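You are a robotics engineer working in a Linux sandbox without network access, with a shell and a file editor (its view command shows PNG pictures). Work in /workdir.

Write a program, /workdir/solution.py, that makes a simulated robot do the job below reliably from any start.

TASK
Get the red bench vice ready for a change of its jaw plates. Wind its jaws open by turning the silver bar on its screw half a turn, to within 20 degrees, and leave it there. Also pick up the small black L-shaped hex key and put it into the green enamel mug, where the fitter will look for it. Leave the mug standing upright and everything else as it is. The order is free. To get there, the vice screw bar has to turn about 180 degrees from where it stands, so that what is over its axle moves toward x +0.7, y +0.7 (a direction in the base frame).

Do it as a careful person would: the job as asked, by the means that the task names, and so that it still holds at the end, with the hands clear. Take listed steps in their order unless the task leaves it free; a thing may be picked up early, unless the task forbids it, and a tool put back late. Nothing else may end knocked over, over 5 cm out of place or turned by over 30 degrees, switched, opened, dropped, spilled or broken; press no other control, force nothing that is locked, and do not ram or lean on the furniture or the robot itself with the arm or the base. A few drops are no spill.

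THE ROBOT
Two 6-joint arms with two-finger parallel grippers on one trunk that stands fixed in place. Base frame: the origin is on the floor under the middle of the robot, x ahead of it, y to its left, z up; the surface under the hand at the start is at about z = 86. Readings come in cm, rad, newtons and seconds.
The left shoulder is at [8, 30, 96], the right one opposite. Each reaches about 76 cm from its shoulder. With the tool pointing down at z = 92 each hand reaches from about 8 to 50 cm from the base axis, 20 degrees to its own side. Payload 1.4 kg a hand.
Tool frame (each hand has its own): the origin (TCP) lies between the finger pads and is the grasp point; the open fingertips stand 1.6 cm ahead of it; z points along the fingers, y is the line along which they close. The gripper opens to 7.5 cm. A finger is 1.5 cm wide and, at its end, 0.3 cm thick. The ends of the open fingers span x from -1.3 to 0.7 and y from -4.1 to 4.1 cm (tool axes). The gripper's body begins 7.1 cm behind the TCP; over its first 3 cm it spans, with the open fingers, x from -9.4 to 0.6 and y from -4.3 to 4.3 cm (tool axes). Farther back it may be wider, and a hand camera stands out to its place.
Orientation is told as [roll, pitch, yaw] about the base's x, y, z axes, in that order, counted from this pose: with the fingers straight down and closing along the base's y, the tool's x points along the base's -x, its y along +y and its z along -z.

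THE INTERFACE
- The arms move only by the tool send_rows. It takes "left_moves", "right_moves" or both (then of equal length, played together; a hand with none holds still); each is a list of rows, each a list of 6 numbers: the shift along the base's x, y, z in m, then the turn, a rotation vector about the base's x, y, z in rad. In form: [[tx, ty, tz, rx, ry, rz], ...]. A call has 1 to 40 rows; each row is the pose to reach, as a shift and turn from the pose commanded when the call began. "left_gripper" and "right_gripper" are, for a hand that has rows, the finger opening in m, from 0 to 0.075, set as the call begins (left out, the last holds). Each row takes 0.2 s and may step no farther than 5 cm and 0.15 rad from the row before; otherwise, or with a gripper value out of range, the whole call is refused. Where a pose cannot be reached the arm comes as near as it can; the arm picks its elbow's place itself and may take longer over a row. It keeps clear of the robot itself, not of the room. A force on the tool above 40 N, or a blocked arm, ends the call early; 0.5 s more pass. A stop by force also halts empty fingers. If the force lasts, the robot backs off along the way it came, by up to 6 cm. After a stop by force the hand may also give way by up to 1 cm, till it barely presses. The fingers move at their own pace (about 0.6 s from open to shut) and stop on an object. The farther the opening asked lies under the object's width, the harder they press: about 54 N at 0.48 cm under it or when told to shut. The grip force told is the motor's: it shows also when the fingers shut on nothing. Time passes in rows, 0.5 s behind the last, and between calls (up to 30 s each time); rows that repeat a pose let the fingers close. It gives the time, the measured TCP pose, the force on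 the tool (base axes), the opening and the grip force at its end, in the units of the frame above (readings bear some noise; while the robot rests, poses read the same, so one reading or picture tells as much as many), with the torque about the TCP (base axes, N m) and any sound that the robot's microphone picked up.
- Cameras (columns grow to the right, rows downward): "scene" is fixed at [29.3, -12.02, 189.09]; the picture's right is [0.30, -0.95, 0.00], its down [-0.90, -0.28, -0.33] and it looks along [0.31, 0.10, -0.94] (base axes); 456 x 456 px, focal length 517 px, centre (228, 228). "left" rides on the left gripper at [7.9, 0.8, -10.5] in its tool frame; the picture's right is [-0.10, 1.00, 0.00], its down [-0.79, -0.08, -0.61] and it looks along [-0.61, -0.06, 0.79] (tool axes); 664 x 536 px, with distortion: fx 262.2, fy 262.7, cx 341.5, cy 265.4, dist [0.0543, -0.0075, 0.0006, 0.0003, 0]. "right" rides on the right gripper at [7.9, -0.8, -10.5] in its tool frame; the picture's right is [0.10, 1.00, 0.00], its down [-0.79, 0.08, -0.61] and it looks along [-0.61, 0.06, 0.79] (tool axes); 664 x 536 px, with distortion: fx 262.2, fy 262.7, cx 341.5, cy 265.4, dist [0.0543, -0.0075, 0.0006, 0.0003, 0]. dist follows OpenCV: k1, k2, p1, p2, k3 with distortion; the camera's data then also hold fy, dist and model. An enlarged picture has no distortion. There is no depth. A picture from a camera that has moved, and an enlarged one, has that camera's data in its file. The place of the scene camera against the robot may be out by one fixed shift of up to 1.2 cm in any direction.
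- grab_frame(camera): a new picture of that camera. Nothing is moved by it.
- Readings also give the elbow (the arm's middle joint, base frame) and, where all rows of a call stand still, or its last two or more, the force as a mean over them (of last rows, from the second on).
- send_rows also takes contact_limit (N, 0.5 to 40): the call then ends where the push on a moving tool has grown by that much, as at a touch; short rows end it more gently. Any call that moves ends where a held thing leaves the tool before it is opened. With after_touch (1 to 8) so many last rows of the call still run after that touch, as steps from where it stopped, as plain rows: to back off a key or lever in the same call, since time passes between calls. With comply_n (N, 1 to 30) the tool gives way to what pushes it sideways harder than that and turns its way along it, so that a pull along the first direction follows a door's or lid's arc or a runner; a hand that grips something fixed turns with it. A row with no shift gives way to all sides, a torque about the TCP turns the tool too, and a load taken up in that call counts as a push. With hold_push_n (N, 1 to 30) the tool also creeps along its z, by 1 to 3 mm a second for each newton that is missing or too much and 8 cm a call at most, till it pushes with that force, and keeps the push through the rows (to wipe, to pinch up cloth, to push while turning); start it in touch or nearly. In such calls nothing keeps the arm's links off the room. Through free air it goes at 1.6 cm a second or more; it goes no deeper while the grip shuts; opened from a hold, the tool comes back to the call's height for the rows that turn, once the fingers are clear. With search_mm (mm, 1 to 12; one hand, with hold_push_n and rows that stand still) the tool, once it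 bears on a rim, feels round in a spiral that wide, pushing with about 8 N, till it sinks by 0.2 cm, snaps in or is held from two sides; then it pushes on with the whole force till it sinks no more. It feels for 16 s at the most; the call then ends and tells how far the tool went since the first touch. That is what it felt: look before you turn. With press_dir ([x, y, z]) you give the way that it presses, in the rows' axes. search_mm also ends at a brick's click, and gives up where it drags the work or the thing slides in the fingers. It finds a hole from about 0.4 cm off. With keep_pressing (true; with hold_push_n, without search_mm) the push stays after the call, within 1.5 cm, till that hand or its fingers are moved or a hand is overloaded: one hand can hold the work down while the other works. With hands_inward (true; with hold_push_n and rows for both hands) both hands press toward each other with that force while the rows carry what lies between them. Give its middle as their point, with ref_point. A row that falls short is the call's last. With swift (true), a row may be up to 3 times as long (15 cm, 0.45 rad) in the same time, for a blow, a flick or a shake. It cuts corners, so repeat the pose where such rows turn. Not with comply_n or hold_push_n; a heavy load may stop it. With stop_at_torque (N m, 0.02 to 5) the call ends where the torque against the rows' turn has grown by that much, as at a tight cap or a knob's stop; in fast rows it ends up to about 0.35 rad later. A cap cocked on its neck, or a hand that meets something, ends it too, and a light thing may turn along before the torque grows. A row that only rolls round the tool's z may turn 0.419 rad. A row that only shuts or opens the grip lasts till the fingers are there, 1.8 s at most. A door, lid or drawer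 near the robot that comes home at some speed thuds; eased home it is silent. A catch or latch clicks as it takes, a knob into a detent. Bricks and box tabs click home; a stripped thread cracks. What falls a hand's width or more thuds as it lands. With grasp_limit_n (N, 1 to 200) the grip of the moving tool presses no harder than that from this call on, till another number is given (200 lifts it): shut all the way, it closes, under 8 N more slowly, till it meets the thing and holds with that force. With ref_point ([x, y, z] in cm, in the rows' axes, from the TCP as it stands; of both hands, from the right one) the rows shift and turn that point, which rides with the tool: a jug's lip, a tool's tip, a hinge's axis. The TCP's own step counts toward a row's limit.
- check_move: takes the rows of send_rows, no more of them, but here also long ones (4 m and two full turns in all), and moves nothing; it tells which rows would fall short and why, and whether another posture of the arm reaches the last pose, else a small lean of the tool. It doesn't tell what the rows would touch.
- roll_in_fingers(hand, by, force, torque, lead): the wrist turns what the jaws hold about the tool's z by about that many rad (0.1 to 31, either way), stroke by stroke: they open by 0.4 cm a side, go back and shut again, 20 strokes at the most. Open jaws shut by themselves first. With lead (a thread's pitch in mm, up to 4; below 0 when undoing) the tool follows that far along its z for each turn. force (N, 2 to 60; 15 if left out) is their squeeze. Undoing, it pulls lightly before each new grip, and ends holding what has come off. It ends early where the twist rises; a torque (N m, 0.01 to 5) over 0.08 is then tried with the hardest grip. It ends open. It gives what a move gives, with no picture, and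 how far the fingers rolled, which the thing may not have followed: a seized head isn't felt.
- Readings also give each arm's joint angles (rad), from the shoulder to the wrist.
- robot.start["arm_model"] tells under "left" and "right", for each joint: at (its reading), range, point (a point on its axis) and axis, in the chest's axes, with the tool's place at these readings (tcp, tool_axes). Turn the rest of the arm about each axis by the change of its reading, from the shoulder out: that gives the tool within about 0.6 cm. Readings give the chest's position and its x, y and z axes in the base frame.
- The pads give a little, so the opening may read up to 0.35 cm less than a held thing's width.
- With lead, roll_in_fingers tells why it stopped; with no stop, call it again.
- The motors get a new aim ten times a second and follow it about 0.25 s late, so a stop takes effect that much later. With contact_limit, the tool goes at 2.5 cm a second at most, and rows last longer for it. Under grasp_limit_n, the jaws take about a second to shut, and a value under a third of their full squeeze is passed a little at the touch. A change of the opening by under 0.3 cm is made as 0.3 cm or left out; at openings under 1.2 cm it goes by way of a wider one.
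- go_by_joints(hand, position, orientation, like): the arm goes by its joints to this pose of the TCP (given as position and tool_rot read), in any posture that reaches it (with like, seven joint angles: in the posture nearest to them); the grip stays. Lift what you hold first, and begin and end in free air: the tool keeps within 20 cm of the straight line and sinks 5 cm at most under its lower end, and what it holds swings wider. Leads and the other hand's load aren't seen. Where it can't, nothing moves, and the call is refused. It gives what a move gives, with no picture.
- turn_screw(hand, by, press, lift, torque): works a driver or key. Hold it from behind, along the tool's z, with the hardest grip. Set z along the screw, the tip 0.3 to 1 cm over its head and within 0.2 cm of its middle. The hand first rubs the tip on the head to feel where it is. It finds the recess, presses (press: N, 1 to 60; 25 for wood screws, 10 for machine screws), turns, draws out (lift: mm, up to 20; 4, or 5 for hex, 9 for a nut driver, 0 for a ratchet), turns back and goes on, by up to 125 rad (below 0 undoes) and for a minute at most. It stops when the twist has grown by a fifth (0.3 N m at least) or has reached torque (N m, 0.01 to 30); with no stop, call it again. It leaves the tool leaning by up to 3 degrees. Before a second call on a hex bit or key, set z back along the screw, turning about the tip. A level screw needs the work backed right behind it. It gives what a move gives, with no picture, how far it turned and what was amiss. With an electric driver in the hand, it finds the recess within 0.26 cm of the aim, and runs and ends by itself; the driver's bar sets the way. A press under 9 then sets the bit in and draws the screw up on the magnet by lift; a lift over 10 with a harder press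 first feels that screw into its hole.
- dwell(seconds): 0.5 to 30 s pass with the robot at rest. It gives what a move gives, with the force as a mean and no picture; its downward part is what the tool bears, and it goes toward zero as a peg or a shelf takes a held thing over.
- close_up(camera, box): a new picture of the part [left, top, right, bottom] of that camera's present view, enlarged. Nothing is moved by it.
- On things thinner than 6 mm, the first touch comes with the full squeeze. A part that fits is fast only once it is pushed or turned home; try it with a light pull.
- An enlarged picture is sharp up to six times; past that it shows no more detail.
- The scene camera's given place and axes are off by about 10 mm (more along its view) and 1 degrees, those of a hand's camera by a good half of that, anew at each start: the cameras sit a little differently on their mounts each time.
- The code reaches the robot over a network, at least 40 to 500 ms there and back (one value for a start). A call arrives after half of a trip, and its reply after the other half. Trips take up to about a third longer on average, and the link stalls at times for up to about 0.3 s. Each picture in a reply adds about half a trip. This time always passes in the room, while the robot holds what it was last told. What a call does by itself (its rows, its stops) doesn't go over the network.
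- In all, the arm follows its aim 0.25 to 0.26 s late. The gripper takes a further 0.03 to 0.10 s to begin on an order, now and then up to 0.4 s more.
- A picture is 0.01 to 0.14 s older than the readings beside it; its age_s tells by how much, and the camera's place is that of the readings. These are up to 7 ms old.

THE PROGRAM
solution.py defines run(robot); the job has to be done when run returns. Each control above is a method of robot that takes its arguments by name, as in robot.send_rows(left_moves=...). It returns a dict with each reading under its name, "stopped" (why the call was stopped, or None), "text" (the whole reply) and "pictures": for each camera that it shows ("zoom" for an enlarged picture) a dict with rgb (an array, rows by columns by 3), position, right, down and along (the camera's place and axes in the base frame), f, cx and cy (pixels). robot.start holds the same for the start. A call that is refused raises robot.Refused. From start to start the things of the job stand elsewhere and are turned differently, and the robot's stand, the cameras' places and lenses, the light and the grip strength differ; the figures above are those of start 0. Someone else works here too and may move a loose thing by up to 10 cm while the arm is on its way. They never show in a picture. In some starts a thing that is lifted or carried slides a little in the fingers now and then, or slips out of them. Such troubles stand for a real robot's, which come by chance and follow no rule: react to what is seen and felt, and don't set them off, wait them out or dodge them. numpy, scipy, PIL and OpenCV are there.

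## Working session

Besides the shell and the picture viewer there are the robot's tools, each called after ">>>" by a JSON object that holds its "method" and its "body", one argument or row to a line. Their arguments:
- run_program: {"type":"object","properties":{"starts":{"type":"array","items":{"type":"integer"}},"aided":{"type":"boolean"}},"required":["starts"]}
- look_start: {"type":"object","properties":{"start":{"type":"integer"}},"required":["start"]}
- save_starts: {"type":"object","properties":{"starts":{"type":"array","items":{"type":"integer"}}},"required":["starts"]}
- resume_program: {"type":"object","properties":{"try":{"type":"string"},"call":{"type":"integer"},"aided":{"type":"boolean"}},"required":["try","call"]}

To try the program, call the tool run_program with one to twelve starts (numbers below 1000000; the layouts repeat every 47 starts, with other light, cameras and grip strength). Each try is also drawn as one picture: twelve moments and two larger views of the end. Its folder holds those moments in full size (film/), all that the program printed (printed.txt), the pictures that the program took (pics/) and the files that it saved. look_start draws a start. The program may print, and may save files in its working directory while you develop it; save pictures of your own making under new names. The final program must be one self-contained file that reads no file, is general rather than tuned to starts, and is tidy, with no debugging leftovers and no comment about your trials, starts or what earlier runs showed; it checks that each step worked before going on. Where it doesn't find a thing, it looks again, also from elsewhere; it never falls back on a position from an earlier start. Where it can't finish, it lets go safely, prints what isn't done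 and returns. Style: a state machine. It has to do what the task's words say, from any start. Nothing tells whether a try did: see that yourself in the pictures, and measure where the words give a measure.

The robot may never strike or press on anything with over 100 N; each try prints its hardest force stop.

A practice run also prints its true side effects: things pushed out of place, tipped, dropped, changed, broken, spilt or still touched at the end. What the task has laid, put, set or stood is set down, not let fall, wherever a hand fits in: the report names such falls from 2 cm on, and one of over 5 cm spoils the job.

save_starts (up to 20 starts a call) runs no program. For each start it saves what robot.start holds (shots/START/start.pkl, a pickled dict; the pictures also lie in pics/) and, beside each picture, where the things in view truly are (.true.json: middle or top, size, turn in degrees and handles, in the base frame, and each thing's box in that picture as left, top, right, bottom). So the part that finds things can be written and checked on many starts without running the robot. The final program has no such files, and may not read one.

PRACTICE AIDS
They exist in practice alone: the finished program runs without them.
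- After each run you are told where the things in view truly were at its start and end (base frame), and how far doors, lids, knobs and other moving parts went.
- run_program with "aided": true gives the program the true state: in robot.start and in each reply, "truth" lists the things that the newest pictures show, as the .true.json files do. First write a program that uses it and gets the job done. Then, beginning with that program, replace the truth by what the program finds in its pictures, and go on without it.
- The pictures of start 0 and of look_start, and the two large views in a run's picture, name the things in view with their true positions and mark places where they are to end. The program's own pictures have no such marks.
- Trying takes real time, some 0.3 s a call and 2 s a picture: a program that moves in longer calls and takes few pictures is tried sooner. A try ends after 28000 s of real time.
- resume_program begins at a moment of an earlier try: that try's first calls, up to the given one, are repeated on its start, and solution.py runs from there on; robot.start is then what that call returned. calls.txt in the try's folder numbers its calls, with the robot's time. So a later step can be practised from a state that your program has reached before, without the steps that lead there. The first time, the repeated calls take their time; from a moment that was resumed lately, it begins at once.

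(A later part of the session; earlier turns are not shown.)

```bash
cd /workdir && cat src/e_keyplan.py
```

```text
# ------------------------------------------------------------------ planning for the key

KEY_POINTS = np.array([(-x, 0, 0) for x in np.linspace(KEY_LONG, 0.6, 7)]
                      + [(0, y, 0) for y in np.linspace(0.6, KEY_SHORT, 3)])
# Where the key may be gripped: the point, the leg's direction there, and what that costs.
GRIPS = [((-7.9, 0, 0), (1, 0, 0), 0.1), ((-6.5, 0, 0), (1, 0, 0), 0.0), ((-4.6, 0, 0), (1, 0, 0), 0.0),
         ((-3.2, 0, 0), (1, 0, 0), 0.3), ((-1.9, 0, 0), (1, 0, 0), 0.8), ((0, 2.1, 0), (0, -1, 0), 1.5)]
GRIP_OPENING, RELEASE_OPENING, FULL_BITE, MUG_REACH = 2.2, 1.6, 0.8, 85.0
# How far askew, in degrees, and how wide open the fingers may come: as a rule, and if nothing else will do.
USUAL_WAYS = [(0, GRIP_OPENING), (8, GRIP_OPENING), (-8, GRIP_OPENING), (0, 1.5)]
LAST_WAYS = [(skew, opening) for skew in (16, -16, 26, -26) for opening in (3.0, 2.2)]
HAND_OVER_COST, GIVER_RETREAT, TAKER_APPROACH, TAKING_OPENING, TAKING_BITE = 4.0, 4.0, 6.0, 3.0, 1.6


@dataclass
class Grasp:
    hand: str
    tool: Pose
    away: np.ndarray    # the way from which the fingers come
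    opening: float
    held: Pose          # the key in the tool's frame, once the fingers have shut
    bite: float         # how far the fingertips reach past the key's axis
    cost: float


def pinch_of(held):
    """The gripped point of the held key in the tool's frame, with x along that leg and y across the fingers."""
    x, y, _ = held.local(np.array([0.0, 0.0, 0.6]))
    point, leg = ((x, 0, 0), held.R[:, 0]) if abs(held.R[1, 0]) < 0.2 and abs(y) < -x else ((0, y, 0), held.R[:, 1])
    leg = unit(leg * (1, 0, 1))
    return Pose(held.p + held.R @ point, np.stack([leg, (0, 1, 0), np.cross(leg, (0, 1, 0))], -1))


def tip_corners(opening):
    return np.array([(x, side * (opening / 2 + y), TIP_Z - back) for side in (-1, 1)
                     for back, y in ((0, 0), (0, TIP_THICK), (1, 0.4), (2, 0.5), (3.2, 0.95), (4.5, 1.45))
                     for x in (TIP_HALF, -TIP_HALF - FINGER_SLANT * back)])


def lies_flat(key):
    return key.apply(KEY_POINTS)[:, 2].max() < BENCH_Z + 2 * KEY_RADIUS


def tips_about(key, grip, tilts, leans):
    """Tool poses with the fingertips on both sides of a leg, tilted about it and leaning along it.

    Also returns the way in which each of them has to go on to bite.
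    """
    point, leg = key.p + key.R @ grip[0], key.R @ grip[1]
    tilt, lean, side = grid(rad(tilts), rad(leans), [-1, 1])
    level = unit(np.cross(UP, leg))
    y = np.outer(np.cos(tilt), level) + np.outer(np.sin(tilt), np.cross(leg, level))
    down = np.cross(y, leg)
    z = np.cos(lean)[:, None] * down + np.outer(np.sin(lean), leg)
    y = y * side[:, None]
    return Pose(point - TIP_Z * z - down * (TIP_HALF * np.abs(np.sin(lean)))[:, None], np.stack([np.cross(y, z), y, z], -1)), down


def grasps_at(world, key, grip, opening, hand):
    """The reachable ways to take the lying key at one of its grips."""
    tips, down = tips_about(key, grip, [0] if lies_flat(key) else np.arange(-60, 61, 10), np.arange(-67.5, 68, 7.5))
    away = 3 * UP - 2 * tips.R[:, :, 2]
    slack = np.minimum(inverse(hand, tips.shifted(0.5 * down))[1], inverse(hand, tips.shifted(away))[1])
    tips, down, away, slack = (values[slack > 0.05] for values in (tips, down, away, slack))
    if len(slack) == 0:
        return []
    depths, corners = np.arange(0.05, FULL_BITE + 0.01, 0.05), np.vstack([tip_corners(opening), tip_corners(0.5)])
    points = tips.shifted(down * depths[:, None, None]).apply(corners)
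    free = np.minimum(world.bench_distance(points), world.disc_distance(points)).min(-1) > -0.01
    bite = 0.05 * np.cumprod(free, axis=0).sum(0)
    tool, fingers = tips.shifted(down * bite[:, None]), finger_balls(opening)
    room = np.minimum((world.distance(tool.apply(fingers[:, :3]), bench=False, disc=False) - fingers[:, 3]).min(-1) + 0.7,
                      world.clearance(hand, inverse(hand, tool)[0], opening, fingers=False))
    tilt, lean = np.abs(np.arcsin(tool.R[:, 2, 1])), np.abs(np.arcsin(tool.R[:, :, 2] @ key.R @ grip[1]))
    eye = tool.apply(CAMERA_PLACE[None])[:, 0, 2] - key.p[2]
    cost = (grip[2] + 2 * tilt + 0.5 * lean + 2 * (FULL_BITE - bite) + 5 * np.maximum(0.2 - slack, 0)
            + 0.7 * np.maximum(2.5 - room, 0) + 0.2 * np.clip(2 - eye, 0, 5))
    return [Grasp(hand, tool[i], away[i], opening, tool[i].inverse() @ key, bite[i], cost[i])
            for i in np.flatnonzero((room > 1.0) & (bite > 0.17))]


def grasps_of(world, hands, ways):
    """The ways to take the key, the surest first. Fingers that close askew swing it round into line."""
    grasps = []
    for grip, (skew, opening), hand in product(GRIPS, ways, hands):
        point = world.key.p + world.key.R @ grip[0]
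        key = Pose(point, turn(2, rad(skew))) @ world.key.shifted(-point)
        cost = grip[2] + 0.1 * abs(skew) + 2 * max(GRIP_OPENING - opening, 0)
        if skew == 0 or world.distance(key.apply(KEY_POINTS) + 0.5 * UP).min() > 0.4:
            grasps += grasps_at(world, key, (*grip[:2], cost), opening, hand)
    return sorted(grasps, key=lambda grasp: grasp.cost)


@dataclass
class Placing:
    tool: Pose
    lift: float     # how far the key's lowest point stays over the mug's floor
    cost: float

    @property
    def above(self):
        """The tool's pose in which the key hangs clear over the rim."""
        return self.tool.shifted(UP * (MUG_HEIGHT + 1.5 - self.lift))


def plan_placing(world, hand, held):
    """How the held key is set deepest and safest into the mug, if at all."""
    toward = world.mug - ARM_AXIS[hand]
    if np.linalg.norm(toward[:2]) > MUG_REACH:
        return None
    pitch, swing, roll = grid(rad(np.arange(80, 181, 5)), rad(np.arange(-45, 46, 15)), rad(np.arange(-110, 111, 10)))
    R = turn(2, np.arctan2(toward[1], toward[0])) @ turn(1, pitch) @ turn(0, swing) @ turn(2, roll)
    R = R[np.abs((R @ held.R[:, 0])[:, 2]) > np.cos(rad(55))]
    points = held.apply(KEY_POINTS) @ np.swapaxes(R, 1, 2)
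    height = points[..., 2] - points[..., 2].min(1, keepdims=True)
    best = None
    for lift in np.arange(0.4, 4.0, 0.5):
        if best is not None and best.cost < lift:
            break
        inside = (height + lift + MUG_FLOOR + KEY_RADIUS < MUG_HEIGHT + 0.5)[..., None]
        middle = (np.where(inside, points, np.inf).min(1) + np.where(inside, points, -np.inf).max(1)) / 2
        play = MUG_INNER - KEY_RADIUS - (np.linalg.norm((points - middle[:, None])[..., :2], axis=-1) * inside[..., 0]).max(1)
        middle[:, 2] = points[..., 2].min(1) - lift - MUG_FLOOR - KEY_RADIUS
        tool = Pose(world.mug - middle, R)
        q, slack = inverse(hand, tool)
        slack = np.minimum(slack, inverse(hand, Placing(tool, lift, 0.0).above)[1])
        ok = np.flatnonzero((slack > 0.04) & (play > 0.6))
        room = np.minimum(world.clearance(hand, q[ok], RELEASE_OPENING, fingers=False) - 0.7,
                          world.clearance(hand, q[ok], RELEASE_OPENING))
        cost = (lift + 1.5 * np.maximum(2.0 - play[ok], 0) + 5 * np.maximum(0.15 - slack[ok], 0)
                + 2 * np.maximum(1.2 - room, 0))[room > 0.2]
        if len(cost) and (best is None or cost.min() < best.cost):
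            best = Placing(tool[ok[room > 0.2][cost.argmin()]], lift, cost.min())
    return best


def room_between(first, second):
    """The least distance between two sets of balls, each given as centres and radii."""
    return (np.linalg.norm(first[0][..., :, None, :] - second[0][..., None, :, :], axis=-1)
            - first[1][:, None] - second[1]).min((-1, -2))


def takings(giver, held):
    """The ways for the other hand to grip the held key clear of the giver's hand, in the giver's tool frame."""
    hand, grasps = other_hand(giver), []
    theirs = np.vstack([hand_balls(giver, 0.5), finger_balls(0.5), finger_balls(GRIP_OPENING)])
    mine = np.vstack([hand_balls(hand, TAKING_OPENING), finger_balls(TAKING_OPENING), finger_balls(0.5)])
    for grip in GRIPS:
        tips, down = tips_about(ORIGIN, grip, np.arange(0, 360, 30), np.arange(-45, 46, 15))
        tool = held @ tips.shifted(TAKING_BITE * down)
        other_leg = held.apply(KEY_POINTS[-2:] if grip[1][0] else KEY_POINTS[:-4])
        room = np.minimum(room_between((tool.apply(mine[:, :3]), mine[:, 3]), (theirs[:, :3], theirs[:, 3])),
                          room_between((tool.apply(mine[:, :3]), mine[:, 3]), (other_leg, np.zeros(1))) + 0.5)
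        tool, room = tool[room > 1.2], room[room > 1.2]
        away = -TAKER_APPROACH * tool.R[:, :, 2]
        parted = room_between((tool.shifted(away + GIVER_RETREAT * UP).apply(mine[:, :3]), mine[:, 3]), (theirs[:, :3], theirs[:, 3]))
        cost = (0.5 * np.abs(tool.R[:, :, 2] @ held.R @ grip[1]) + 0.7 * np.maximum(3.0 - room, 0)
                + 0.5 * np.abs(tool.R[:, 2, 2] + 0.5))
        grasps += [Grasp(hand, tool[i], away[i], TAKING_OPENING, tool[i].inverse() @ held, TAKING_BITE, cost[i])
                   for i in np.flatnonzero(parted > 4)]
    return sorted(grasps, key=lambda grasp: grasp.cost)


class Routes:
    """What it costs to get the key from a grasp into the mug, with up to so many hand-overs."""

    def __init__(self, world):
        self.world, self.direct, self.onward = world, {}, {}

    def cost(self, grasp, passes):
        """The mean of the costs for a mug that stands where it seems to, and for one that is 1 cm farther off."""
        kind = (grasp.hand, *np.round(grasp.held.local(pinch_of(grasp.held).p)), *np.round(grasp.held.R[:, 0], 1))
        if kind not in self.direct:
            mug = self.world.mug
            placings = [plan_placing(replace(self.world, mug=place), grasp.hand, grasp.held)
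                        for place in (mug, mug + unit((mug - ARM_AXIS[grasp.hand]) * (1, 1, 0)))]
            self.direct[kind] = [np.inf if placing is None else placing.cost for placing in placings]
        if passes and (kind, passes) not in self.onward:
            self.onward[kind, passes] = HAND_OVER_COST + self.best(takings(grasp.hand, grasp.held), passes - 1)[1]
        return np.minimum(self.direct[kind], self.onward.get((kind, passes), np.inf)).mean()

    def best(self, grasps, passes):
        """Of grasps that are sorted by their own cost, the one that costs least in all, and that cost."""
        best, least = None, np.inf
        for grasp in takewhile(lambda grasp: grasp.cost < least, grasps):
            if grasp.cost + self.cost(grasp, passes) < least:
                best, least = grasp, grasp.cost + self.cost(grasp, passes)
        return best, least


def plan_pick(world, hands, ways):
    """The grasp from which the key gets into the mug best, if there is any."""
    routes, grasps = Routes(world), grasps_of(world, hands, ways)
    for passes in range(4):
        best, cost = routes.best(grasps, passes)
        if cost < (passes + 2) * HAND_OVER_COST:
            break
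    return best


@dataclass
class Drag:
    """The shut fingertips bear on the key and pull it over the bench."""
    hand: str
    path: Pose      # the tool's poses
    cost: float
    away = 3 * UP
    opening = 0.0

    @property
    def tool(self):
        return self.path[0]


def room_to_drag(world, hand, q):
    """How much more room there is about the arm than a drag needs."""
    return np.min([world.clearance(hand, q, 0.0, fingers=False) - 0.8, world.clearance(hand, q, 0.0, bench=False) - 0.7,
                   world.clearance(hand, q, 0.0, fingers=False, bench=False, disc=False) - 1.6], 0)


def presses_on(world, hand):
    """Tool poses that slant over a leg of the key and rest on it, the level way each one points, and its cost."""
    corners = tip_corners(0.0)
    corners = corners[corners[:, 2] == TIP_Z]
    for spot, leg in (((-7.3, 0, 0), 0), ((-4.3, 0, 0), 0), ((-1.5, 0, 0), 0), ((0, 2.0, 0), 1)):
        point = world.key.p + world.key.R @ spot
        if point[2] > BENCH_Z + 0.9:
            continue
        toward = point - ARM_AXIS[hand]
        heading, pitch, roll = grid(np.arctan2(toward[1], toward[0]) + rad(np.arange(-45, 46, 15)),
                                    rad(np.arange(105, 136, 5)), rad([0, 60, -60, 90, -90]))
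        R, ahead = turn(2, heading) @ turn(1, pitch) @ turn(2, roll), turn(2, heading)[..., 0]
        tips = corners @ np.swapaxes(R, 1, 2)
        weight = np.exp(-10 * tips[..., 2:])
        tool = Pose(point + 0.4 * ahead - (tips * weight).sum(1) / weight.sum(1), R)
        q, slack = inverse(hand, tool)
        slack = np.minimum(slack, inverse(hand, tool.shifted(3 * UP))[1])
        room, along = room_to_drag(world, hand, q), np.abs(ahead @ world.key.R[:, leg])
        cost = along + 0.5 * np.cos(roll) + 0.5 * leg + 5 * np.maximum(0.15 - slack, 0) + 0.5 * np.maximum(1.2 - room, 0)
        ok = np.flatnonzero((slack > 0.03) & (room > 0) & (along < 0.7))
        for angle in np.unique(heading[ok]):
            i = min(ok[heading[ok] == angle], key=lambda i: cost[i])
            yield tool[i], ahead[i], cost[i]


def plan_drag(world, hands):
    """The best pull toward a place where the key can be gripped, if there is any."""
    presses = sorted(((hand, *press) for hand in hands for press in presses_on(world, hand)), key=lambda press: press[3])
    middle, t = world.key.p + world.key.R @ KEY_MIDDLE, np.linspace(0, 1, 9)
    best = None
    for length, heading, angle in product((3.0, 5.5, 8.0), rad(np.arange(0, 360, 20)), rad([0, 20, -20, 40, -40])):
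        motion = Pose(middle + np.outer(length * t, turn(2, heading)[:, 0]), turn(2, angle * t)) @ ORIGIN.shifted(-middle)
        points = (motion @ world.key).apply(KEY_POINTS) + 0.5 * UP
        room = np.minimum(world.distance(points + 0.5 * UP).min(1) - 0.3, world.inside_bench(points).min(1) - 2)
        if (room < np.minimum(0.85, room[0] - 0.1 + t)).any():
            continue
        for hand, tool, ahead, cost in presses:
            path = motion @ tool
            back = unit(np.diff(path.apply(TIP_Z * UP[None])[:, 0], axis=0)[0]) @ -ahead
            q, slack = inverse(hand, path)
            spare = room_to_drag(world, hand, q).min() if back > 0.5 and slack.min() > 0.03 else 0.0
            if spare > 0:
                after = replace(world, key=motion[-1] @ world.key)
                grasps = grasps_of(after, HANDS, USUAL_WAYS[:1])
                far = min(np.linalg.norm((motion[-1].apply(middle[None])[0] - axis)[:2]) for axis in ARM_AXIS.values())
                cost += 0.05 * length + abs(angle) + 2 * (1 - back) + max(1 - spare, 0)
                cost += grasps[0].cost + 2 / np.sqrt(len(grasps)) if grasps else 0.3 * far
                if best is None or cost < best.cost:
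                    best = Drag(hand, path, cost)
                break
    return best


def plan_for_key(world, hands, may_drag):
    """A usual grasp on the key, else a pull on it, else a grasp askew."""
    return (plan_pick(world, hands, USUAL_WAYS) or (may_drag and plan_drag(world, hands))
            or plan_pick(world, hands, LAST_WAYS))


def plan_hand_over(world, giver, held, attempt=0):
    """Where the giver's tool holds out the key, low over the bench if it can; how the other hand takes it; the cost."""
    q, offers = postures_within(giver, (28, -24, 93), (68, 24, 111), attempt)
    room = np.minimum(world.clearance(giver, q, GRIP_OPENING, load=held.apply(KEY_POINTS)),
                      20 * inverse(giver, offers.shifted(-GIVER_RETREAT * offers.R[:, :, 2]))[1])
    price = (0.08 * (offers.p[:, 2] - 93) + 0.15 * np.clip(7 - world.inside_bench(offers.p), 0, 10)
             + 0.5 * np.maximum(4 - room, 0))
    q, offers, price = (values[room > 2.5] for values in (q, offers, price))
    routes, grasps, best, least = Routes(world), takings(giver, held), None, np.inf
    for passes in range(3):
        for grasp in sorted(grasps, key=lambda grasp: grasp.cost + routes.cost(grasp, passes)):
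            onward = HAND_OVER_COST + grasp.cost + routes.cost(grasp, passes)
            if onward >= least:
                break
            tool = offers @ grasp.tool
            q_taker, slack = inverse(grasp.hand, tool)
            farther = tool.shifted(2 * unit(tool.p - ARM_AXIS[grasp.hand]))
            slack = np.min([slack] + [inverse(grasp.hand, pose)[1] for pose in (farther, offers @ grasp.tool.shifted(grasp.away))], 0)
            ok = np.flatnonzero(slack > 0.14)
            centres, radii = arm_balls(grasp.hand, q_taker[ok], TAKING_OPENING)
            room = np.minimum(world.clearance(grasp.hand, q_taker[ok], TAKING_OPENING),
                              room_between((centres[:, -4:], radii[-4:]), arm_balls(giver, q[ok], GRIP_OPENING)) - 2)
            cost = np.where(room > 2.5, onward + price[ok] + 0.5 * np.maximum(4 - room, 0) + 3 * np.maximum(0.3 - slack[ok], 0), np.inf)
            if len(ok) and cost.min() < least:
                best, least = (offers[ok[cost.argmin()]], grasp), cost.min()
        if best is not None:
            return (*best, least)
    return None, None, np.inf


def plan_laying(world, hand, held):
    """The tool's pose in which the held key lies on a free part of the bench, as flat as may be."""
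    _, tool = postures_within(hand, (20, -70, BENCH_Z), (85, 70, BENCH_Z + 12))
    height = tool.apply(np.vstack([held.apply(KEY_POINTS), tip_corners(GRIP_OPENING)]))[..., 2]
    tool = tool.shifted(np.outer(BENCH_Z + 0.5 - height.min(1), UP))
    points = (tool @ held).apply(KEY_POINTS)
    q, slack = inverse(hand, tool)
    ok = np.flatnonzero((slack > 0.1) & (world.inside_bench(points).min(1) > 4) & (world.distance(points + 2 * UP).min(1) > 2)
                        & (world.clearance(hand, q, GRIP_OPENING, fingers=False) > 1.5))
    if len(ok) == 0:
        raise Trouble("there is no place to lay the key down")
    return tool[ok[points[ok, :, 2].max(1).argmin()]]
```

```bash
cd /workdir && head -c 29000 src/j_job.py
```

```text
# ------------------------------------------------------------------ the job

# The pushes aim a little short of the half turn, since they only go one way.
BAR_AIM, BAR_CLOSE_ENOUGH, BAR_TOLERANCE = rad(177), rad(6), rad(19)
KEY_TRIES, BAR_TRIES = 12, 5
MOST_DRAGS, MOST_HAND_OVERS, MOST_STROKES, MOST_STEPS = 5, 6, 8, 250


class State(Enum):
    PREPARE = auto()
    SURVEY = auto()
    APPROACH_KEY = auto()
    DRAG_KEY = auto()
    GRASP_KEY = auto()
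    CARRY_KEY = auto()
    OFFER_KEY = auto()
    TAKE_KEY = auto()
    INSERT_KEY = auto()
    WATCH_BAR = auto()
    PUSH_BAR = auto()
    RECOVER = auto()
    FINISH = auto()
    DONE = auto()


class Job:
    """The state machine. Each state is a method that checks its work and returns the next state."""

    def __init__(self, robot):
        self.robot = robot
        self.arms = {hand: Arm(robot, hand) for hand in HANDS}
        self.cameras = Cameras(robot, self.arms)
        self.world = World()
        self.registered = False     # whether a hand's camera has tied the scene camera to the arms
        self.arm = None             # the arm at work
        self.plan = None            # how that arm grasps or drags the key
        self.held = None            # the key in its tool's frame, while it is carried
        self.missed = False         # whether the other hand failed to take the key as it was thought to be held
        self.put_in = False         # whether the key was last let go of in the mug
        self.stroke = None          # the push on the bar that is at hand
        self.bar_start = None       # the bar's angle as it was first seen
        self.bar_angle = 0.0        # its angle as it was last seen
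        self.bar_pushed = 0.0       # how far the fingers have gone round with it since
        self.key_done = self.bar_done = False
        self.key_tries = self.bar_tries = self.drags = self.hand_overs = self.strokes = 0

    def run(self):
        state = State.PREPARE
        for _ in range(MOST_STEPS):
            state = self.step(state)
            if state is State.DONE:
                return
        self.step(State.FINISH)

    def step(self, state):
        try:
            return getattr(self, state.name.lower())()
        except (Trouble, self.robot.Refused) as trouble:
            print("%s: %s" % (state.name, trouble))
            if self.key_open:
                self.key_tries += 1
            else:
                self.bar_tries += 1
            return State.RECOVER

    @property
    def key_open(self):
        return not self.key_done and self.key_tries < KEY_TRIES

    # ---- moving

    def load(self, arm):
        return self.held.apply(KEY_POINTS) if self.held is not None and arm is self.arm else None

    def other(self, arm):
        return self.arms[other_hand(arm.hand)]

    def go(self, arm, q, opening=None):
        """Takes the arm to a posture, round the things and the other arm."""
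        other = self.other(arm)
        centres, radii = arm_balls(other.hand, other.q, other.opening)
        if self.load(other) is not None:
            centres, radii = np.vstack([centres, other.read.apply(self.load(other))]), np.r_[radii, np.zeros(len(KEY_POINTS))]
        world = replace(self.world, other_arm=(centres, radii))
        if np.abs(q - arm.q).max() > 0.03:
            width = max(arm.opening, opening or 0.0)
            arm.sweep(plan_transfer(world, arm.hand, arm.q, q, width, self.load(arm), 4.0 if self.registered else 7.0), opening)
        elif opening is not None:
            arm.grip(opening)

    def park(self, arm, outward=0.0):
        self.go(arm, PARKED + np.eye(6)[0] * (outward if arm.hand == "left" else -outward))

    def travel(self, arm, pose, opening=None):
        """Takes the tool to a pose; the other arm makes way."""
        q, other = arm.joints_for(pose), self.other(arm)
        way = arm_balls(arm.hand, np.linspace(arm.q, q, 5), arm.opening)
        for outward in (0.0, 0.4, 0.8):
            balls = arm_balls(other.hand, PARKED + np.eye(6)[0] * (outward if other.hand == "left" else -outward), 0.0)
            if room_between(way, balls).min() > 9:
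                break
        if outward > abs(other.q[0]) + 0.1 or np.abs(other.q - PARKED)[1:].max() > 0.1:
            self.park(other, outward)
        self.go(arm, q, opening)

    def work_with(self, hand):
        self.arm = self.arms[hand]
        return self.arm

    # ---- looking with a hand

    def sight(self, arm, target, least=0.38):
        """Fits the target to the hand's picture and learns from that where the tool truly is."""
        name, read = arm.sighted
        far = min(np.linalg.norm(arm.read.p - read.p) / 25 + angle_between(arm.read, read) / 0.7, 1.0)
        far = far if name == target.name else 1.0
        shift = 0.3 + 0.7 * far if self.registered else 2.0
        prior = Prior(target.pose, Pose(arm.pose.p, np.eye(3)), np.r_[[shift] * 3, [rad(1.2 + 2.3 * far)] * 3], target.play)
        view = self.cameras.from_hand(arm)
        middle = (target.points.min(0) + target.points.max(0)) / 2
        half = np.linalg.norm(target.points - middle, axis=1).max() * (1.6 if target.shapes[0] is VICE else 1.15)
        density = min(view.focal[0] / np.linalg.norm(middle - view.pose.p) / 1.8, 9.0)
        fit = locate(view, target.shapes, prior, middle, half, density, 3.2 * shift)
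        if fit.quality[0] < least:
            raise Trouble("the %s is not where it was seen before" % target.name)
        correction = target.pose @ fit.pose.inverse() if fit.score > 0.35 else ORIGIN
        arm.correct(correction @ arm.pose)
        arm.sighted = (target.name, arm.read)
        return replace(view, pose=correction @ view.pose)

    def sight_again(self, arm, target):
        """Sights the target if it is in view, unless the camera is too low to make it out."""
        rise = unit(arm.pose.apply(CAMERA_PLACE[None])[0] - target.points.mean(0))[2]
        if self.cameras.shows(arm, target.points) > target.least_share and rise > target.least_rise:
            self.sight(arm, target, 0.2)

    def close_in(self, arm, target, plan):
        """Brings the fingers most of the way to the plan's pose, steering by the target."""
        arm.way_out = plan.tool.shifted(plan.away)
        for part in (0.6, 0.25):
            self.sight_again(arm, target)
            arm.slide(plan.tool.shifted(part * plan.away), 0.7)
        self.sight_again(arm, target)

    def adjust_disc(self, view):
        """Corrects the disc's place against the key's, from a hand's picture."""
        if self.world.disc is not None:
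            disc = Pose(self.world.disc, np.eye(3))
            density = min(view.focal[0] / np.linalg.norm(disc.p - view.pose.p) / 1.8, 9.0)
            fit = locate(view, [DISC_TOP], Prior(disc, disc, np.r_[0.4, 0.4, 0.03, rad([1, 1, 1])]), disc.p, 4, density, 0.8, 1)
            self.world.disc = fit.pose.p if fit.score > 0.6 else disc.p

    def look_at(self, arm, target, goal, opening=None):
        """Sights the target from near the goal and moves the map to suit; returns the view and how far it moved."""
        width = arm.opening if opening is None else opening
        camera = self.cameras.in_tool(arm.hand, width)
        margin = 2.0 if self.registered else 5.5
        pose = plan_view(self.world, target.screen, camera, arm.hand, goal, target.points, width, margin, self.load(arm))
        self.travel(arm, pose, opening)
        view = self.sight(arm, target)
        by = -arm.shift * (1, 1, 0)
        arm.shift += by
        self.world.shift(by)
        self.cameras.scene_shift += by
        self.registered = True
        return replace(view, pose=view.pose.shifted(by)), np.linalg.norm(by)

    # ---- looking over the bench

    def lookouts(self):
        """Ways to get pictures of the bench, the easiest first; each takes a point and a half width."""
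        if self.held is not None:
            self.park(self.other(self.arm))
            yield self.cameras.from_above
        for outward in (0.0, 0.6):
            for arm in sorted(self.arms.values(), key=lambda arm: arm is self.arm):
                self.park(arm, outward)
            yield self.cameras.from_above
        for (reach, inward), arm in product(((30, 0.5), (40, 0.7), (40, 0.1), (30, 1.1)), self.arms.values()):
            heading = turn(2, -inward if arm.hand == "left" else inward)
            pose = Pose(ARM_AXIS[arm.hand], heading) @ Pose(np.array([reach + 14.0, 0.0, 17.0]), turn(1, rad(125)))
            self.travel(arm, pose)
            view = self.cameras.from_hand(arm)
            yield lambda point=None, half=None: view
            self.park(arm)

    def map_bench(self, look):
        """Finds the vice, the mug and, unless the key is held, what else stands there; False unless both are found."""
        world, view = self.world, look()
        if world.vice is None:
            fit = find_vice(view)
            if fit is None:
                return False
            close = look(fit.pose.p + 8 * fit.pose.R[:, 0], 17)
            world.vice = scan(close, [VICE, BAR, HUB], [fit.pose], 12, 6, 1.0, 1)[0].pose
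        fit = find_mug(bench_top(view, world, mug=False))
        if fit is None:
            return False
        close = look(fit.pose.p + 5 * UP, 11)
        world.mug = scan(close, [MUG_BODY, MUG_RIM], [fit.pose], 7, 8, 1.0, 1)[0].pose.p
        world.handle = find_handle(close, world.mug)
        if self.held is None:
            view = bench_top(view, world)
            fit = find_disc(view, world)
            world.disc = None if fit is None else fit.pose.p
            world.clutter = find_clutter(view, world)
        return True

    def map_key(self, look, least):
        """Searches the bench for the key, from the disc outward, or round the mug once it was let go of there."""
        world, fits = self.world, []
        spots = [(spot, 19) for spot in world.vice.apply(np.stack(grid([18, 42], [-19, 5, -43], [-BAR_HEIGHT]), -1))]
        if world.disc is not None:
            spots = [(world.disc, 10), (world.disc, 20)] + spots
            disc = best_of(scan(look(world.disc, 10), [DISC], [Pose(world.disc, np.eye(3))], 4, 9, 0.8, 1), 0.5)
            world.disc = world.disc if disc is None else disc.pose.p
        for spot, half in [(world.mug, 21)] if self.put_in else spots:
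            fit = find_key(bench_top(look(spot, half), world), world, spot, half - 5)
            if fit is not None and fit.score > 0.33 and half > 10:
                middle = fit.pose.p + fit.pose.R @ KEY_MIDDLE
                fit = find_key(bench_top(look(middle, 9), world), world, middle, 2)
            fits += [fit] if fit is not None else []
            if best_of(fits, 0.68) is not None:
                break
        fit = best_of(fits, least)
        world.key = fit and fit.pose
        return fit is not None

    # ---- the key in the hand

    def check_hold(self):
        if self.arm.opening < 0.15:
            self.held = None
            raise Trouble("the key is not in the fingers")

    def measure_hold(self, view=None, afield=False):
        """Sees how the key lies in the fingers, by their own camera or in a given view; returns how far its ends moved."""
        arm, before = self.arm, self.held.apply(KEY_POINTS)
        if view is None:
            view = replace(self.cameras.in_tool(arm.hand, arm.opening), rgb=self.cameras.picture(arm))
        else:
            view = without_gripper(replace(view, pose=arm.pose.inverse() @ view.pose), arm.opening)
        self.check_hold()
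        fit = find_held_key(view, self.held, afield)
        self.held = self.held if fit is None else fit.pose
        return np.linalg.norm(self.held.apply(KEY_POINTS) - before, axis=1).max()

    def placing(self):
        """How the key goes into the mug, or None if it had better be passed to the other hand."""
        placing = plan_placing(self.world, self.arm.hand, self.held)
        if placing is None or placing.cost < 1.5 * HAND_OVER_COST or self.hand_overs >= MOST_HAND_OVERS:
            return placing
        return placing if placing.cost < plan_hand_over(self.world, self.arm.hand, self.held)[2] else None

    def lay_down(self):
        """Lays the key on the bench."""
        arm = self.arm
        goal = plan_laying(self.world, arm.hand, self.held)
        self.travel(arm, goal.shifted(4 * UP))
        arm.way_out = goal.shifted(4 * UP)
        arm.slide(goal, 0.7)
        arm.grip(GRIP_OPENING)
        self.held = None

    # ---- the states

    def prepare(self):
        for arm in self.arms.values():
            arm.slide(arm.pose.shifted(UP * max(99 - arm.pose.p[2], 0)), 3.0)
            for heading in (0.0, -0.4, 0.4):
                self.go(arm, LOOKING_AHEAD + np.eye(6)[0] * heading, 7.5)
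                if self.cameras.calibrate(arm):
                    break
            self.park(arm)
        return State.SURVEY

    def survey(self):
        for look in self.lookouts():
            if not self.map_bench(look):
                continue
            if self.held is not None:
                return State.CARRY_KEY
            signs = int(self.put_in) + (key_in_mug(look(self.world.mug + 5 * UP, 11), self.world.mug) > 0.55)
            if signs < 2 and self.map_key(look, 0.62 if signs else 0.52):
                return State.APPROACH_KEY
            if signs:
                self.key_done = True
                return State.WATCH_BAR
        self.key_tries += KEY_TRIES // 2
        raise Trouble("the vice, the mug or the key is nowhere to be seen")

    def approach_key(self):
        may_drag, registered = self.drags < MOST_DRAGS, self.registered
        plan = plan_for_key(self.world, HANDS, may_drag)
        if plan is None:
            self.key_tries += 3
            raise Trouble("the key is out of reach")
        arm = self.work_with(plan.hand)
        view, moved = self.look_at(arm, key_target(self.world), plan.tool.shifted(plan.away), plan.opening)
        self.adjust_disc(view)
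        self.plan = plan_for_key(self.world, HANDS, may_drag)
        if moved > 1.5 or not registered or self.plan is None or self.plan.hand != arm.hand:
            return State.APPROACH_KEY
        self.travel(arm, self.plan.tool.shifted(self.plan.away), self.plan.opening)
        return State.DRAG_KEY if isinstance(self.plan, Drag) else State.GRASP_KEY

    def drag_key(self):
        arm, path = self.arm, self.plan.path
        self.drags += 1
        self.close_in(arm, key_target(self.world), self.plan)
        arm.touch_down(path[0])
        try:
            arm.follow([path[i].shifted(-1.8 * UP) for i in range(len(path.p))], pressing=True)
        finally:
            arm.way_out = arm.pose.shifted(self.plan.away)
        arm.back_out()
        return State.SURVEY

    def grasp_key(self):
        arm, grasp = self.arm, self.plan
        self.close_in(arm, key_target(self.world), grasp)
        if grasp.bite < 0.5:
            arm.touch_down(grasp.tool)
        else:
            arm.reach(grasp.tool, 0.3, 0.5)
        arm.grip(0.0)
        self.held, self.put_in = grasp.held, False
        self.check_hold()
        arm.slide(grasp.tool.shifted(2.5 * UP), 0.8)
        arm.way_out = arm.way_out.shifted(1.5 * UP)
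        arm.back_out()
        self.measure_hold()
        return State.CARRY_KEY

    def carry_key(self):
        placing = self.placing()
        if placing is None:
            return State.OFFER_KEY
        _, moved = self.look_at(self.arm, mug_target(self.world), placing.above)
        return State.CARRY_KEY if max(moved, self.measure_hold()) > 2.0 else State.INSERT_KEY

    def offer_key(self):
        giver = self.arm
        offer, self.plan, _ = plan_hand_over(self.world, giver.hand, self.held, self.hand_overs)
        if offer is None or self.hand_overs >= MOST_HAND_OVERS:
            self.lay_down()
            raise Trouble("the key does not get to the mug from this hold")
        self.travel(giver, offer)
        return State.CARRY_KEY if self.measure_hold() > 1.0 else State.TAKE_KEY

    def take_key(self):
        giver, taker, grasp = self.arm, self.other(self.arm), self.plan
        self.hand_overs += 1
        try:
            self.go(taker, taker.joints_for(giver.pose @ grasp.tool.shifted(grasp.away)), grasp.opening)
            target = giver_target(giver, self.held)
            view = self.sight(taker, replace(target, shapes=target.shapes[:1]) if self.missed else target)
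            if self.measure_hold(view, self.missed) > 2.0:
                self.missed = False
                return State.CARRY_KEY
            grasp = replace(grasp, tool=giver.pose @ self.held @ grasp.held.inverse(), away=giver.pose.R @ grasp.away)
            self.close_in(taker, giver_target(giver, self.held), grasp)
            taker.reach(grasp.tool, 0.3, 0.5)
            taker.grip(0.0)
            if not 0.15 < taker.opening < 0.8:
                raise Trouble("the other hand missed the key")
        except Trouble as trouble:
            print("TAKE_KEY: %s" % trouble)
            self.missed = True
            taker.grip(grasp.opening)
            taker.back_out()
            self.check_hold()
            return State.CARRY_KEY
        self.arm, self.held, self.missed = taker, grasp.held, False
        giver.grip(GRIP_OPENING)
        giver.slide(giver.pose.shifted(-GIVER_RETREAT * giver.pose.R[:, 2]), 0.7)
        taker.back_out()
        self.park(giver)
        self.measure_hold()
        return State.CARRY_KEY

    def insert_key(self):
        arm, placing = self.arm, self.placing()
        if placing is None:
            return State.OFFER_KEY
        self.travel(arm, placing.above)
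        arm.way_out = placing.above
        self.sight_again(arm, mug_target(self.world))
        arm.reach(placing.above, 0.3)
        if self.measure_hold() > 1.0:
            return State.INSERT_KEY
        arm.reach(placing.tool, 0.6, 1.0)
        self.check_hold()
        arm.grip(RELEASE_OPENING)
        self.held, self.put_in = None, True
        arm.back_out()
        return State.SURVEY

    def watch_bar(self):
        seen, believed = self.bar_angle, self.bar_angle + self.bar_pushed
        aim = (self.bar_start or 0.0) + BAR_AIM
        if aim - believed > BAR_CLOSE_ENOUGH:
            self.stroke = plan_stroke(self.world, believed, aim, self.stroke)
        arm, stroke, registered = self.work_with(self.stroke.hand), self.stroke, self.registered
        goal = pushing_poses(self.world.vice, stroke.R, stroke.first, PUSH_GAP, STAND_OFF)
        view, moved = self.look_at(arm, vice_target(self.world), goal, 0.0)
        self.bar_angle, self.bar_pushed = find_bar(view, self.world.vice, (seen + believed) / 2), 0.0
        if self.bar_start is None:
            self.bar_start = self.bar_angle
        rest = self.bar_start + BAR_AIM - self.bar_angle
        self.bar_done = abs(self.bar_angle - self.bar_start - np.pi) < BAR_TOLERANCE
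        if rest < BAR_CLOSE_ENOUGH or self.strokes >= MOST_STROKES:
            return State.FINISH
        self.stroke = plan_stroke(self.world, self.bar_angle, self.bar_start + BAR_AIM, stroke)
        return State.PUSH_BAR if self.stroke.unlike(stroke) < 0.6 and registered and moved < 2 else State.WATCH_BAR

    def push_bar(self):
        arm, stroke, vice = self.arm, self.stroke, self.world.vice
        self.strokes += 1
        self.sight(arm, bar_target(self.world, self.bar_angle), 0.2)
        outside = pushing_poses(vice, stroke.R, stroke.first, PUSH_GAP, STAND_OFF)
        self.travel(arm, outside, 0.0)
        self.sight_again(arm, bar_target(self.world, self.bar_angle))
        arm.reach(outside, 0.3)
        angles = np.arange(stroke.first - rad(20), stroke.last + rad(45), rad(1))
        arc = pushing_poses(vice, stroke.R, angles)
        arm.way_out, self.bar_done = outside, False
        arm.reach(pushing_poses(vice, stroke.R, stroke.first, PUSH_GAP), 0.3)
        aim, depth = stroke.first, PUSH_DEPTH
        try:
            for _ in range(8):
                rest = stroke.last - angles[np.linalg.norm(arc.p - arm.pose.p, axis=1).argmin()]
                if rest < rad(2) or np.linalg.norm(arm.force) > 32:
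                    break
                depth -= 0.7 * (arm.force @ vice.R[:, 0] < -14)
                way = np.linspace(aim, min(aim + min(rest, rad(40)), angles[-1]), int(min(rest, rad(40)) / rad(6)) + 2)
                poses, aim = pushing_poses(vice, stroke.R, way, 0.0, depth), way[-1]
                arm.follow([poses[i] for i in range(len(way))], pressing=True)
        finally:
            reached = angles[np.linalg.norm(arc.p - arm.pose.p, axis=1).argmin()]
            self.bar_pushed = max(reached - stroke.first, 0.0)
            arm.way_out = pushing_poses(vice, stroke.R, reached, PUSH_GAP, STAND_OFF)
            self.stroke = replace(stroke, first=reached)
        arm.slide(pushing_poses(vice, stroke.R, reached, 1.0, depth))
        arm.back_out()
        return State.WATCH_BAR

    def recover(self):
        for arm in self.arms.values():
            try:
                arm.back_out()
            finally:
                arm.way_out = None
        if self.held is not None:
            self.check_hold()
        if self.key_open:
            return State.SURVEY
        if self.bar_tries >= BAR_TRIES or self.world.vice is None:
            return State.FINISH
        if self.held is not None:
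            self.lay_down()
            return State.RECOVER
        return State.WATCH_BAR

    def finish(self):
        try:
            for arm in self.arms.values():
                self.park(arm)
        except (Trouble, self.robot.Refused) as trouble:
            print("The arms are not parked: %s." % trouble)
        if not self.key_done:
            print("Not done: the hex key is not in the mug.")
        if not self.bar_done:
            print("Not done: the bar is not seen at half a turn.")
        if self.key_done and self.bar_done:
            print("Done: the key is in the mug and the bar has turned %.0f degrees." % np.degrees(self.bar_angle - self.bar_start))
        return State.DONE


def run(robot):
    Job(robot).run()
```

```bash
cd /workdir && cat src/h_scene.py src/i_cameras.py
```

```text
# ------------------------------------------------------------------ finding the things from above


def on_bench(point, height=0.0, yaw=0.0):
    return Pose(np.array([point[0], point[1], BENCH_Z + height]), turn(2, yaw))


def patches(view, mask, level, least):
    """The middles of the mask's patches that cover at least so many cm² on the level, the largest first."""
    _, _, stats, middles = cv2.connectedComponentsWithStats(mask.astype(np.uint8) * view.seen)
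    areas = stats[1:, cv2.CC_STAT_AREA] * ((view.pose.p[2] - level) / view.focal[0]) ** 2
    return [view.at_level(middles[i + 1], level) for i in np.argsort(-areas) if areas[i] >= least]


def without(view, *things):
    """The view with some solids, each given with its pose, masked out."""
    view = replace(view, seen=view.seen.copy())
    for solids, pose in things:
        for solid in solids:
            view.hide(pose.apply(solid))
    return view


def bench_top(view, world, mug=True):
    """The view without the vice, the mug and what lies in front of the bench."""
    front = np.array(list(product((BENCH_EDGE, -70), (-70, 70), (-BAR_HEIGHT,))))
    things = [([front] + [solid + 0.8 * np.sign(solid - solid.mean(0)) for solid in VICE.solids], world.vice)]
    if mug and world.mug is not None:
        things.append(([rod((0, 0, 0), (0, 0, MUG_HEIGHT), MUG_OUTER + 0.3, 24)], on_bench(world.mug)))
    return without(view, *things)


def best_of(fits, least):
    return max((fit for fit in fits if fit.score > least), key=lambda fit: fit.score, default=None)


def find_vice(view):
    red = cv2.morphologyEx((redness(view.rgb) > 0.5).astype(np.uint8), cv2.MORPH_CLOSE, np.ones((13, 13)))
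    fits = []
    for middle in patches(view, red, BENCH_Z + BAR_HEIGHT, 60)[:3]:
        poses = [on_bench(middle - 10 * turn(2, yaw)[:, 0], BAR_HEIGHT, yaw) for yaw in rad(np.arange(0, 360, 6))]
        fits += scan(view, [VICE, BAR, HUB], poses, 14, 3.5, 6, 4)
    return best_of(fits, 0.42)


def leaf_green(rgb):
    """The mug's green, which is yellower than that of the bench's frame."""
    return (greenness(rgb) > 0.5) & (rgb[..., 0] + 4 > rgb[..., 2])


def find_mug(view):
    fits = []
    for middle in patches(view, leaf_green(view.rgb), BENCH_Z + MUG_HEIGHT / 2, 0.6)[:4]:
        fits += scan(view, [MUG_BODY, MUG_RIM], [on_bench(middle)], 7, 4, 8, 3)
    return best_of([fit for fit in fits if fit.quality[1] > 0.55], 0.3)


def find_handle(view, mug):
    """The direction of the green that stands out from the mug's body, if there is any."""
    view = without(view, ([rod((0, 0, 0), (0, 0, MUG_HEIGHT), MUG_OUTER + 0.35, 24)], on_bench(mug)))
    spots = view.at_level(np.argwhere(leaf_green(view.rgb) & (view.seen > 0))[:, ::-1], BENCH_Z + 5) - mug
    spots = spots[np.linalg.norm(spots[:, :2], axis=1) < MUG_HANDLE + 1.5]
    if len(spots) * ((view.pose.p[2] - BENCH_Z) / view.focal[0]) ** 2 < 0.4:
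        return None
    return np.arctan2(*np.median(spots, 0)[1::-1])


def bench_colour(view, world):
    spots = world.vice.apply(np.stack(grid(np.arange(9, 45), np.arange(-45, 12), [-BAR_HEIGHT]), -1))
    pixels = view.project(spots)
    x, y = np.round(pixels[view.shows(pixels)]).astype(int).T
    return np.median(view.rgb[y, x], 0)


def find_disc(view, world):
    middle = world.vice.p + 20 * world.vice.R[:, 0]
    return best_of(scan(view, [DISC], [on_bench(middle, DISC_HEIGHT)], 4, 4, 42, 3), 0.5)


def find_clutter(view, world):
    """Boxes round the other things on the bench: light or red patches with bare bench about them."""
    if world.disc is not None:
        view = without(view, ([rod((0, 0, -DISC_HEIGHT), (0, 0, 0), DISC_RADIUS + 0.6)], on_bench(world.disc, DISC_HEIGHT)))
    if world.handle is not None:
        view = without(view, ([MUG_EAR], on_bench(world.mug, 0, world.handle)))
    bench = bench_colour(view, world)
    tint = np.log(cv2.blur(view.rgb, (3, 3)) + 12) - np.log(bench + 12)
    bare = (np.ptp(tint, axis=-1) < 0.13) & (tint.mean(-1) < 0.3)
    light = ((view.rgb.mean(-1) > 1.45 * bench.mean()) | (redness(view.rgb) > 0.3)).astype(np.uint8) * view.seen
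    light = cv2.morphologyEx(cv2.morphologyEx(light, cv2.MORPH_OPEN, np.ones((2, 2))), cv2.MORPH_CLOSE, np.ones((9, 9)))
    count, labels = cv2.connectedComponents(light)
    boxes = []
    for patch in (labels == i for i in range(1, count)):
        away = ndimage.distance_transform_edt(~patch)
        spots = view.at_level(np.argwhere(patch)[:, ::-1], BENCH_Z)
        middle, size, angle = cv2.minAreaRect(spots[:, :2].astype(np.float32))
        about = bare[(away > 4) & (away < 14) & (view.seen > 0)]
        depth = world.vice.local(on_bench(middle).p)[0] - BENCH_EDGE
        if 0.9 < min(size) and max(size) < 40 and depth > 3 and about.sum() > 0.85 * len(about):
            height = 1.8 if redness(view.rgb[patch]).mean() > 0.3 else 6.0      # cloth is red and low
            boxes.append((on_bench(middle, 0, rad(angle)), np.r_[np.maximum(np.array(size) / 2, 1.8), height]))
    return boxes


def at_rest(world, key):
    """The key as it comes to rest at its place: on the bench, on the disc, or on both."""
    face = 1.0 if key.R[2, 2] > 0 else -1.0
    outline = np.vstack([np.linspace(a, b, 2 + int(np.linalg.norm(b - a) / 0.3)) for a, b in zip(KEY_LINE, KEY_LINE[1:])])
    floor = np.full(len(outline), BENCH_Z + KEY_RADIUS)
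    if world.disc is not None:
        floor += DISC_HEIGHT * (np.linalg.norm((key.apply(outline) - world.disc)[:, :2], axis=1) < DISC_RADIUS)
    rows = np.c_[np.ones(len(outline)), outline[:, :2]]
    z, rise_x, rise_y = linprog(rows.mean(0), -rows, -floor, bounds=[(None, None), (-0.5, 0.5), (-0.5, 0.5)]).x
    pitch = -np.arcsin(rise_x)
    roll = np.arcsin(rise_y / np.cos(pitch))
    return Pose(np.r_[key.p[:2], z], turn(2, key.yaw) @ turn(1, pitch) @ turn(0, roll if face > 0 else np.pi - roll))


def find_key(view, world, middle, reach):
    """Looks for the key lying on the bench or the disc, within reach of the middle."""
    if world.disc is not None:
        top = view.mask(ring(world.disc, UP, DISC_RADIUS - 0.25))
        body = view.mask(rod(world.disc, world.disc - DISC_HEIGHT * UP, DISC_RADIUS + 0.15, 24))
        view = replace(view, seen=view.seen & (top | ~body))
    yaw, roll = grid(rad(np.arange(0, 360, 5)), rad([0, -25, 180, 205]))
    poses = [Pose(on_bench(middle, KEY_RADIUS).p - R @ KEY_MIDDLE, R) for R in turn(2, yaw) @ turn(0, roll)]
    fits = scan(view, [KEY], poses, 6, 8, reach, 16)
    for keep in (8, 4, 2):
        fits = [fit for fit in fits if world.vice.local(fit.pose.apply(KEY_POINTS[[3, -1]]))[:, 0].min() > BENCH_EDGE - 1]
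        fits = [scan(view, [KEY], [standing(view, fit.pose, at_rest(world, fit.pose))], 6, 12, 0.6, 1)[0]
                for fit in sorted(fits, key=lambda fit: -fit.score)[:keep]]
    return best_of(fits, 0.0)


def find_held_key(view, held, afield):
    """The key in the frame of the tool that holds it, if it shows; afield, it may have slid far or rolled over."""
    pinch, fits = pinch_of(held), []
    spread = np.r_[1.2, 0.08, 0.6, rad([20, 24, 2])] if afield else np.r_[0.6, 0.08, 0.3, rad([15, 18, 2])]
    for roll in rad([0, 60, -60, 120, -120, 180] if afield else [0]):
        start = pinch @ Pose(np.zeros(3), turn(0, roll)) @ pinch.inverse() @ held
        middle = start.apply(KEY_POINTS).mean(0)
        fit = locate(view, [KEY], Prior(start, pinch, spread), middle, 8, 8, 2.6 if afield else 0.4, 400)
        if fit.quality[0] > 0.55 + 0.1 * afield and fit.share[0] > 0.5:
            fits.append(replace(fit, score=fit.score - 0.1 * (roll != 0)))
    return best_of(fits, 0.0)


def key_in_mug(view, mug):
    """How clearly a straight dark rod shows through the mug's mouth, away from the dark edge of its floor."""
    mouth, wall, floor = (view.mask(ring(mug + z * UP, UP, MUG_INNER - inset))
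                          for z, inset in ((MUG_HEIGHT, 0.2), (0.7, 0.1), (0.7, 0.7)))
    view = replace(view, seen=view.seen & mouth & (floor | ~wall))
    middle = view.at_level(view.project(mug + MUG_HEIGHT * UP), BENCH_Z + 4)
    poses = [Pose(middle, turn(2, yaw)) for yaw in rad(np.arange(0, 180, 6))]
    return scan(view, [KEY_PIECE], poses, 3, 10, 3.5)[0].score


def find_bar(view, vice, expected):
    """The bar's angle, within a quarter turn of the one expected."""
    middle = vice.p
    poses = [vice @ Pose(np.zeros(3), turn(0, -angle)) for angle in expected + rad(np.arange(-88, 90, 4))]
    starts = search(view.aimed(middle, 13, 6), [BAR, HUB], poses, 3, 4)
    fine = view.aimed(middle, 13, 10)
    spread = np.r_[0.3, 0.3, 0.3, rad([8, 1, 1])]
    fit = best_of([refine(fine, [BAR, HUB], Prior(start, start, spread), start) for start in starts], 0.25)
    if fit is None:
        raise Trouble("the bar does not show")
    return -spin_of(vice.R.T @ fit.pose.R @ turn(0, expected))[0] + expected


# ------------------------------------------------------------------ the cameras


@dataclass
class Target:
    """Something by which a hand finds its place: its shapes in the frame of its pose, and points that span it."""
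    name: str
    shapes: list
    pose: Pose
    points: np.ndarray
    screen: World = None        # what may stand in the line of sight
    least_rise: float = -1.0    # how steeply, at the least, the camera has to look down on it
    least_share: float = 0.75   # how much of it, at the least, has to be in view
    play: float = 1e-3          # how far its later shapes may lie off their place by the first


def key_target(world):
    shapes, points = [KEY], world.key.apply(KEY_POINTS)
    if world.disc is not None and np.linalg.norm(points - world.disc, axis=1).min() < 8:
        shapes.append(DISC_TOP.placed(world.key.inverse() @ Pose(world.disc, np.eye(3))))
        points = np.vstack([points, ring(world.disc, UP, DISC_RADIUS, 6)])
    return Target("key", shapes, world.key, points, replace(world, clutter=[], other_arm=None), 0.12, play=0.3)


def giver_target(giver, held):
    fingers = replace(finger_shape(giver.opening), covers=[GRIPPER_BODY])
    points = np.vstack([held.apply(KEY_POINTS), [(0, 0, -4), (-5, 0, -4)]])
    return Target("other hand", [fingers, KEY.placed(held)], giver.pose, giver.pose.apply(points))


def mug_target(world):
    points = np.vstack([ring(world.mug + z * UP, UP, MUG_OUTER + 0.5, count) for z, count in ((MUG_HEIGHT, 12), (2, 4))])
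    return Target("mug", [MUG_RIM, MUG_BODY], Pose(world.mug, np.eye(3)), points)


def vice_target(world):
    points = np.vstack([ring((0, 0, 0), (1, 0, 0), 6.0, 10), [(0, 0, 0), (5, -7, 7), (5, 7, 7), (7, -8, -4), (7, 8, -4)]])
    return Target("vice", [VICE, HUB], world.vice, world.vice.apply(points))


def bar_target(world, angle):
    bar = BAR.placed(Pose(np.zeros(3), turn(0, -angle)))
    return replace(vice_target(world), name="vice with its bar", shapes=[VICE, HUB, bar], least_share=0.55)


def without_gripper(view, opening):
    """A view in a tool's frame, with that tool masked out."""
    return without(view, (finger_shape(opening, 0.12).solids + [GRIPPER_BODY], ORIGIN))


class Cameras:
    """Pictures as views, with the robot masked out and the cameras' places corrected."""

    def __init__(self, robot, arms):
        self.robot, self.arms = robot, arms
        self.scene = View.of(robot.start["pictures"]["scene"])
        self.scene_shift = np.zeros(3)
        self.mounts = {}
        for hand, arm in arms.items():
            view = View.of(robot.start["pictures"][hand])
            self.mounts[hand] = replace(view, pose=arm.read.inverse() @ view.pose)

    def from_above(self, point=None, half=None):
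        """The scene camera's whole picture, or an enlarged one of what lies within half cm of the point."""
        if point is None:
            view = View.of(self.robot.grab_frame(camera="scene")["pictures"]["scene"])
        else:
            point, size = point - self.scene_shift, self.scene.size
            half = int(np.clip(half * self.scene.focal[0] / self.scene.pose.local(point)[2], size.min() / 12, size.min() / 2))
            middle = np.clip(self.scene.project(point), half, size - half).astype(int)
            box = [*(middle - half).tolist(), *(middle + half).tolist()]
            view = View.of(self.robot.close_up(camera="scene", box=box)["pictures"]["zoom"])
        view.pose = view.pose.shifted(self.scene_shift)
        for arm in self.arms.values():
            for centre, radius in zip(*arm_balls(arm.hand, arm.q, arm.opening)):
                view.hide(ring(centre, centre - view.pose.p, radius + 1.5, 10))
        return view

    def in_tool(self, hand, opening):
        """A hand's camera in the tool's frame, with the gripper masked out."""
        return without_gripper(self.mounts[hand], opening)

    def picture(self, arm):
        arm.note(self.robot.dwell(seconds=0.5))
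        return np.asarray(self.robot.grab_frame(camera=arm.hand)["pictures"][arm.hand]["rgb"], np.float32)

    def from_hand(self, arm):
        rgb, view = self.picture(arm), self.in_tool(arm.hand, arm.opening)
        return replace(view, rgb=rgb, pose=arm.pose @ view.pose)

    def shows(self, arm, points):
        """The share of the points that the hand's camera has in view."""
        view = self.in_tool(arm.hand, arm.opening)
        return view.shows(view.project(arm.pose.local(points))).mean()

    def calibrate(self, arm):
        """Finds where the camera sits from the open fingers in its picture; False if they show poorly."""
        view = without(replace(self.mounts[arm.hand], rgb=self.picture(arm)), ([GRIPPER_BODY], ORIGIN))
        prior = Prior(ORIGIN, view.pose, np.r_[0.35, 0.35, 0.8, rad([0.5, 0.5, 0.5])])
        fit = locate(view, [finger_shape(arm.opening)], prior, -UP, 7.5, 11, 1.5, 30)
        if fit.quality[0] > 0.65:
            self.mounts[arm.hand].pose = fit.pose.inverse() @ view.pose
        return fit.quality[0] > 0.65
```

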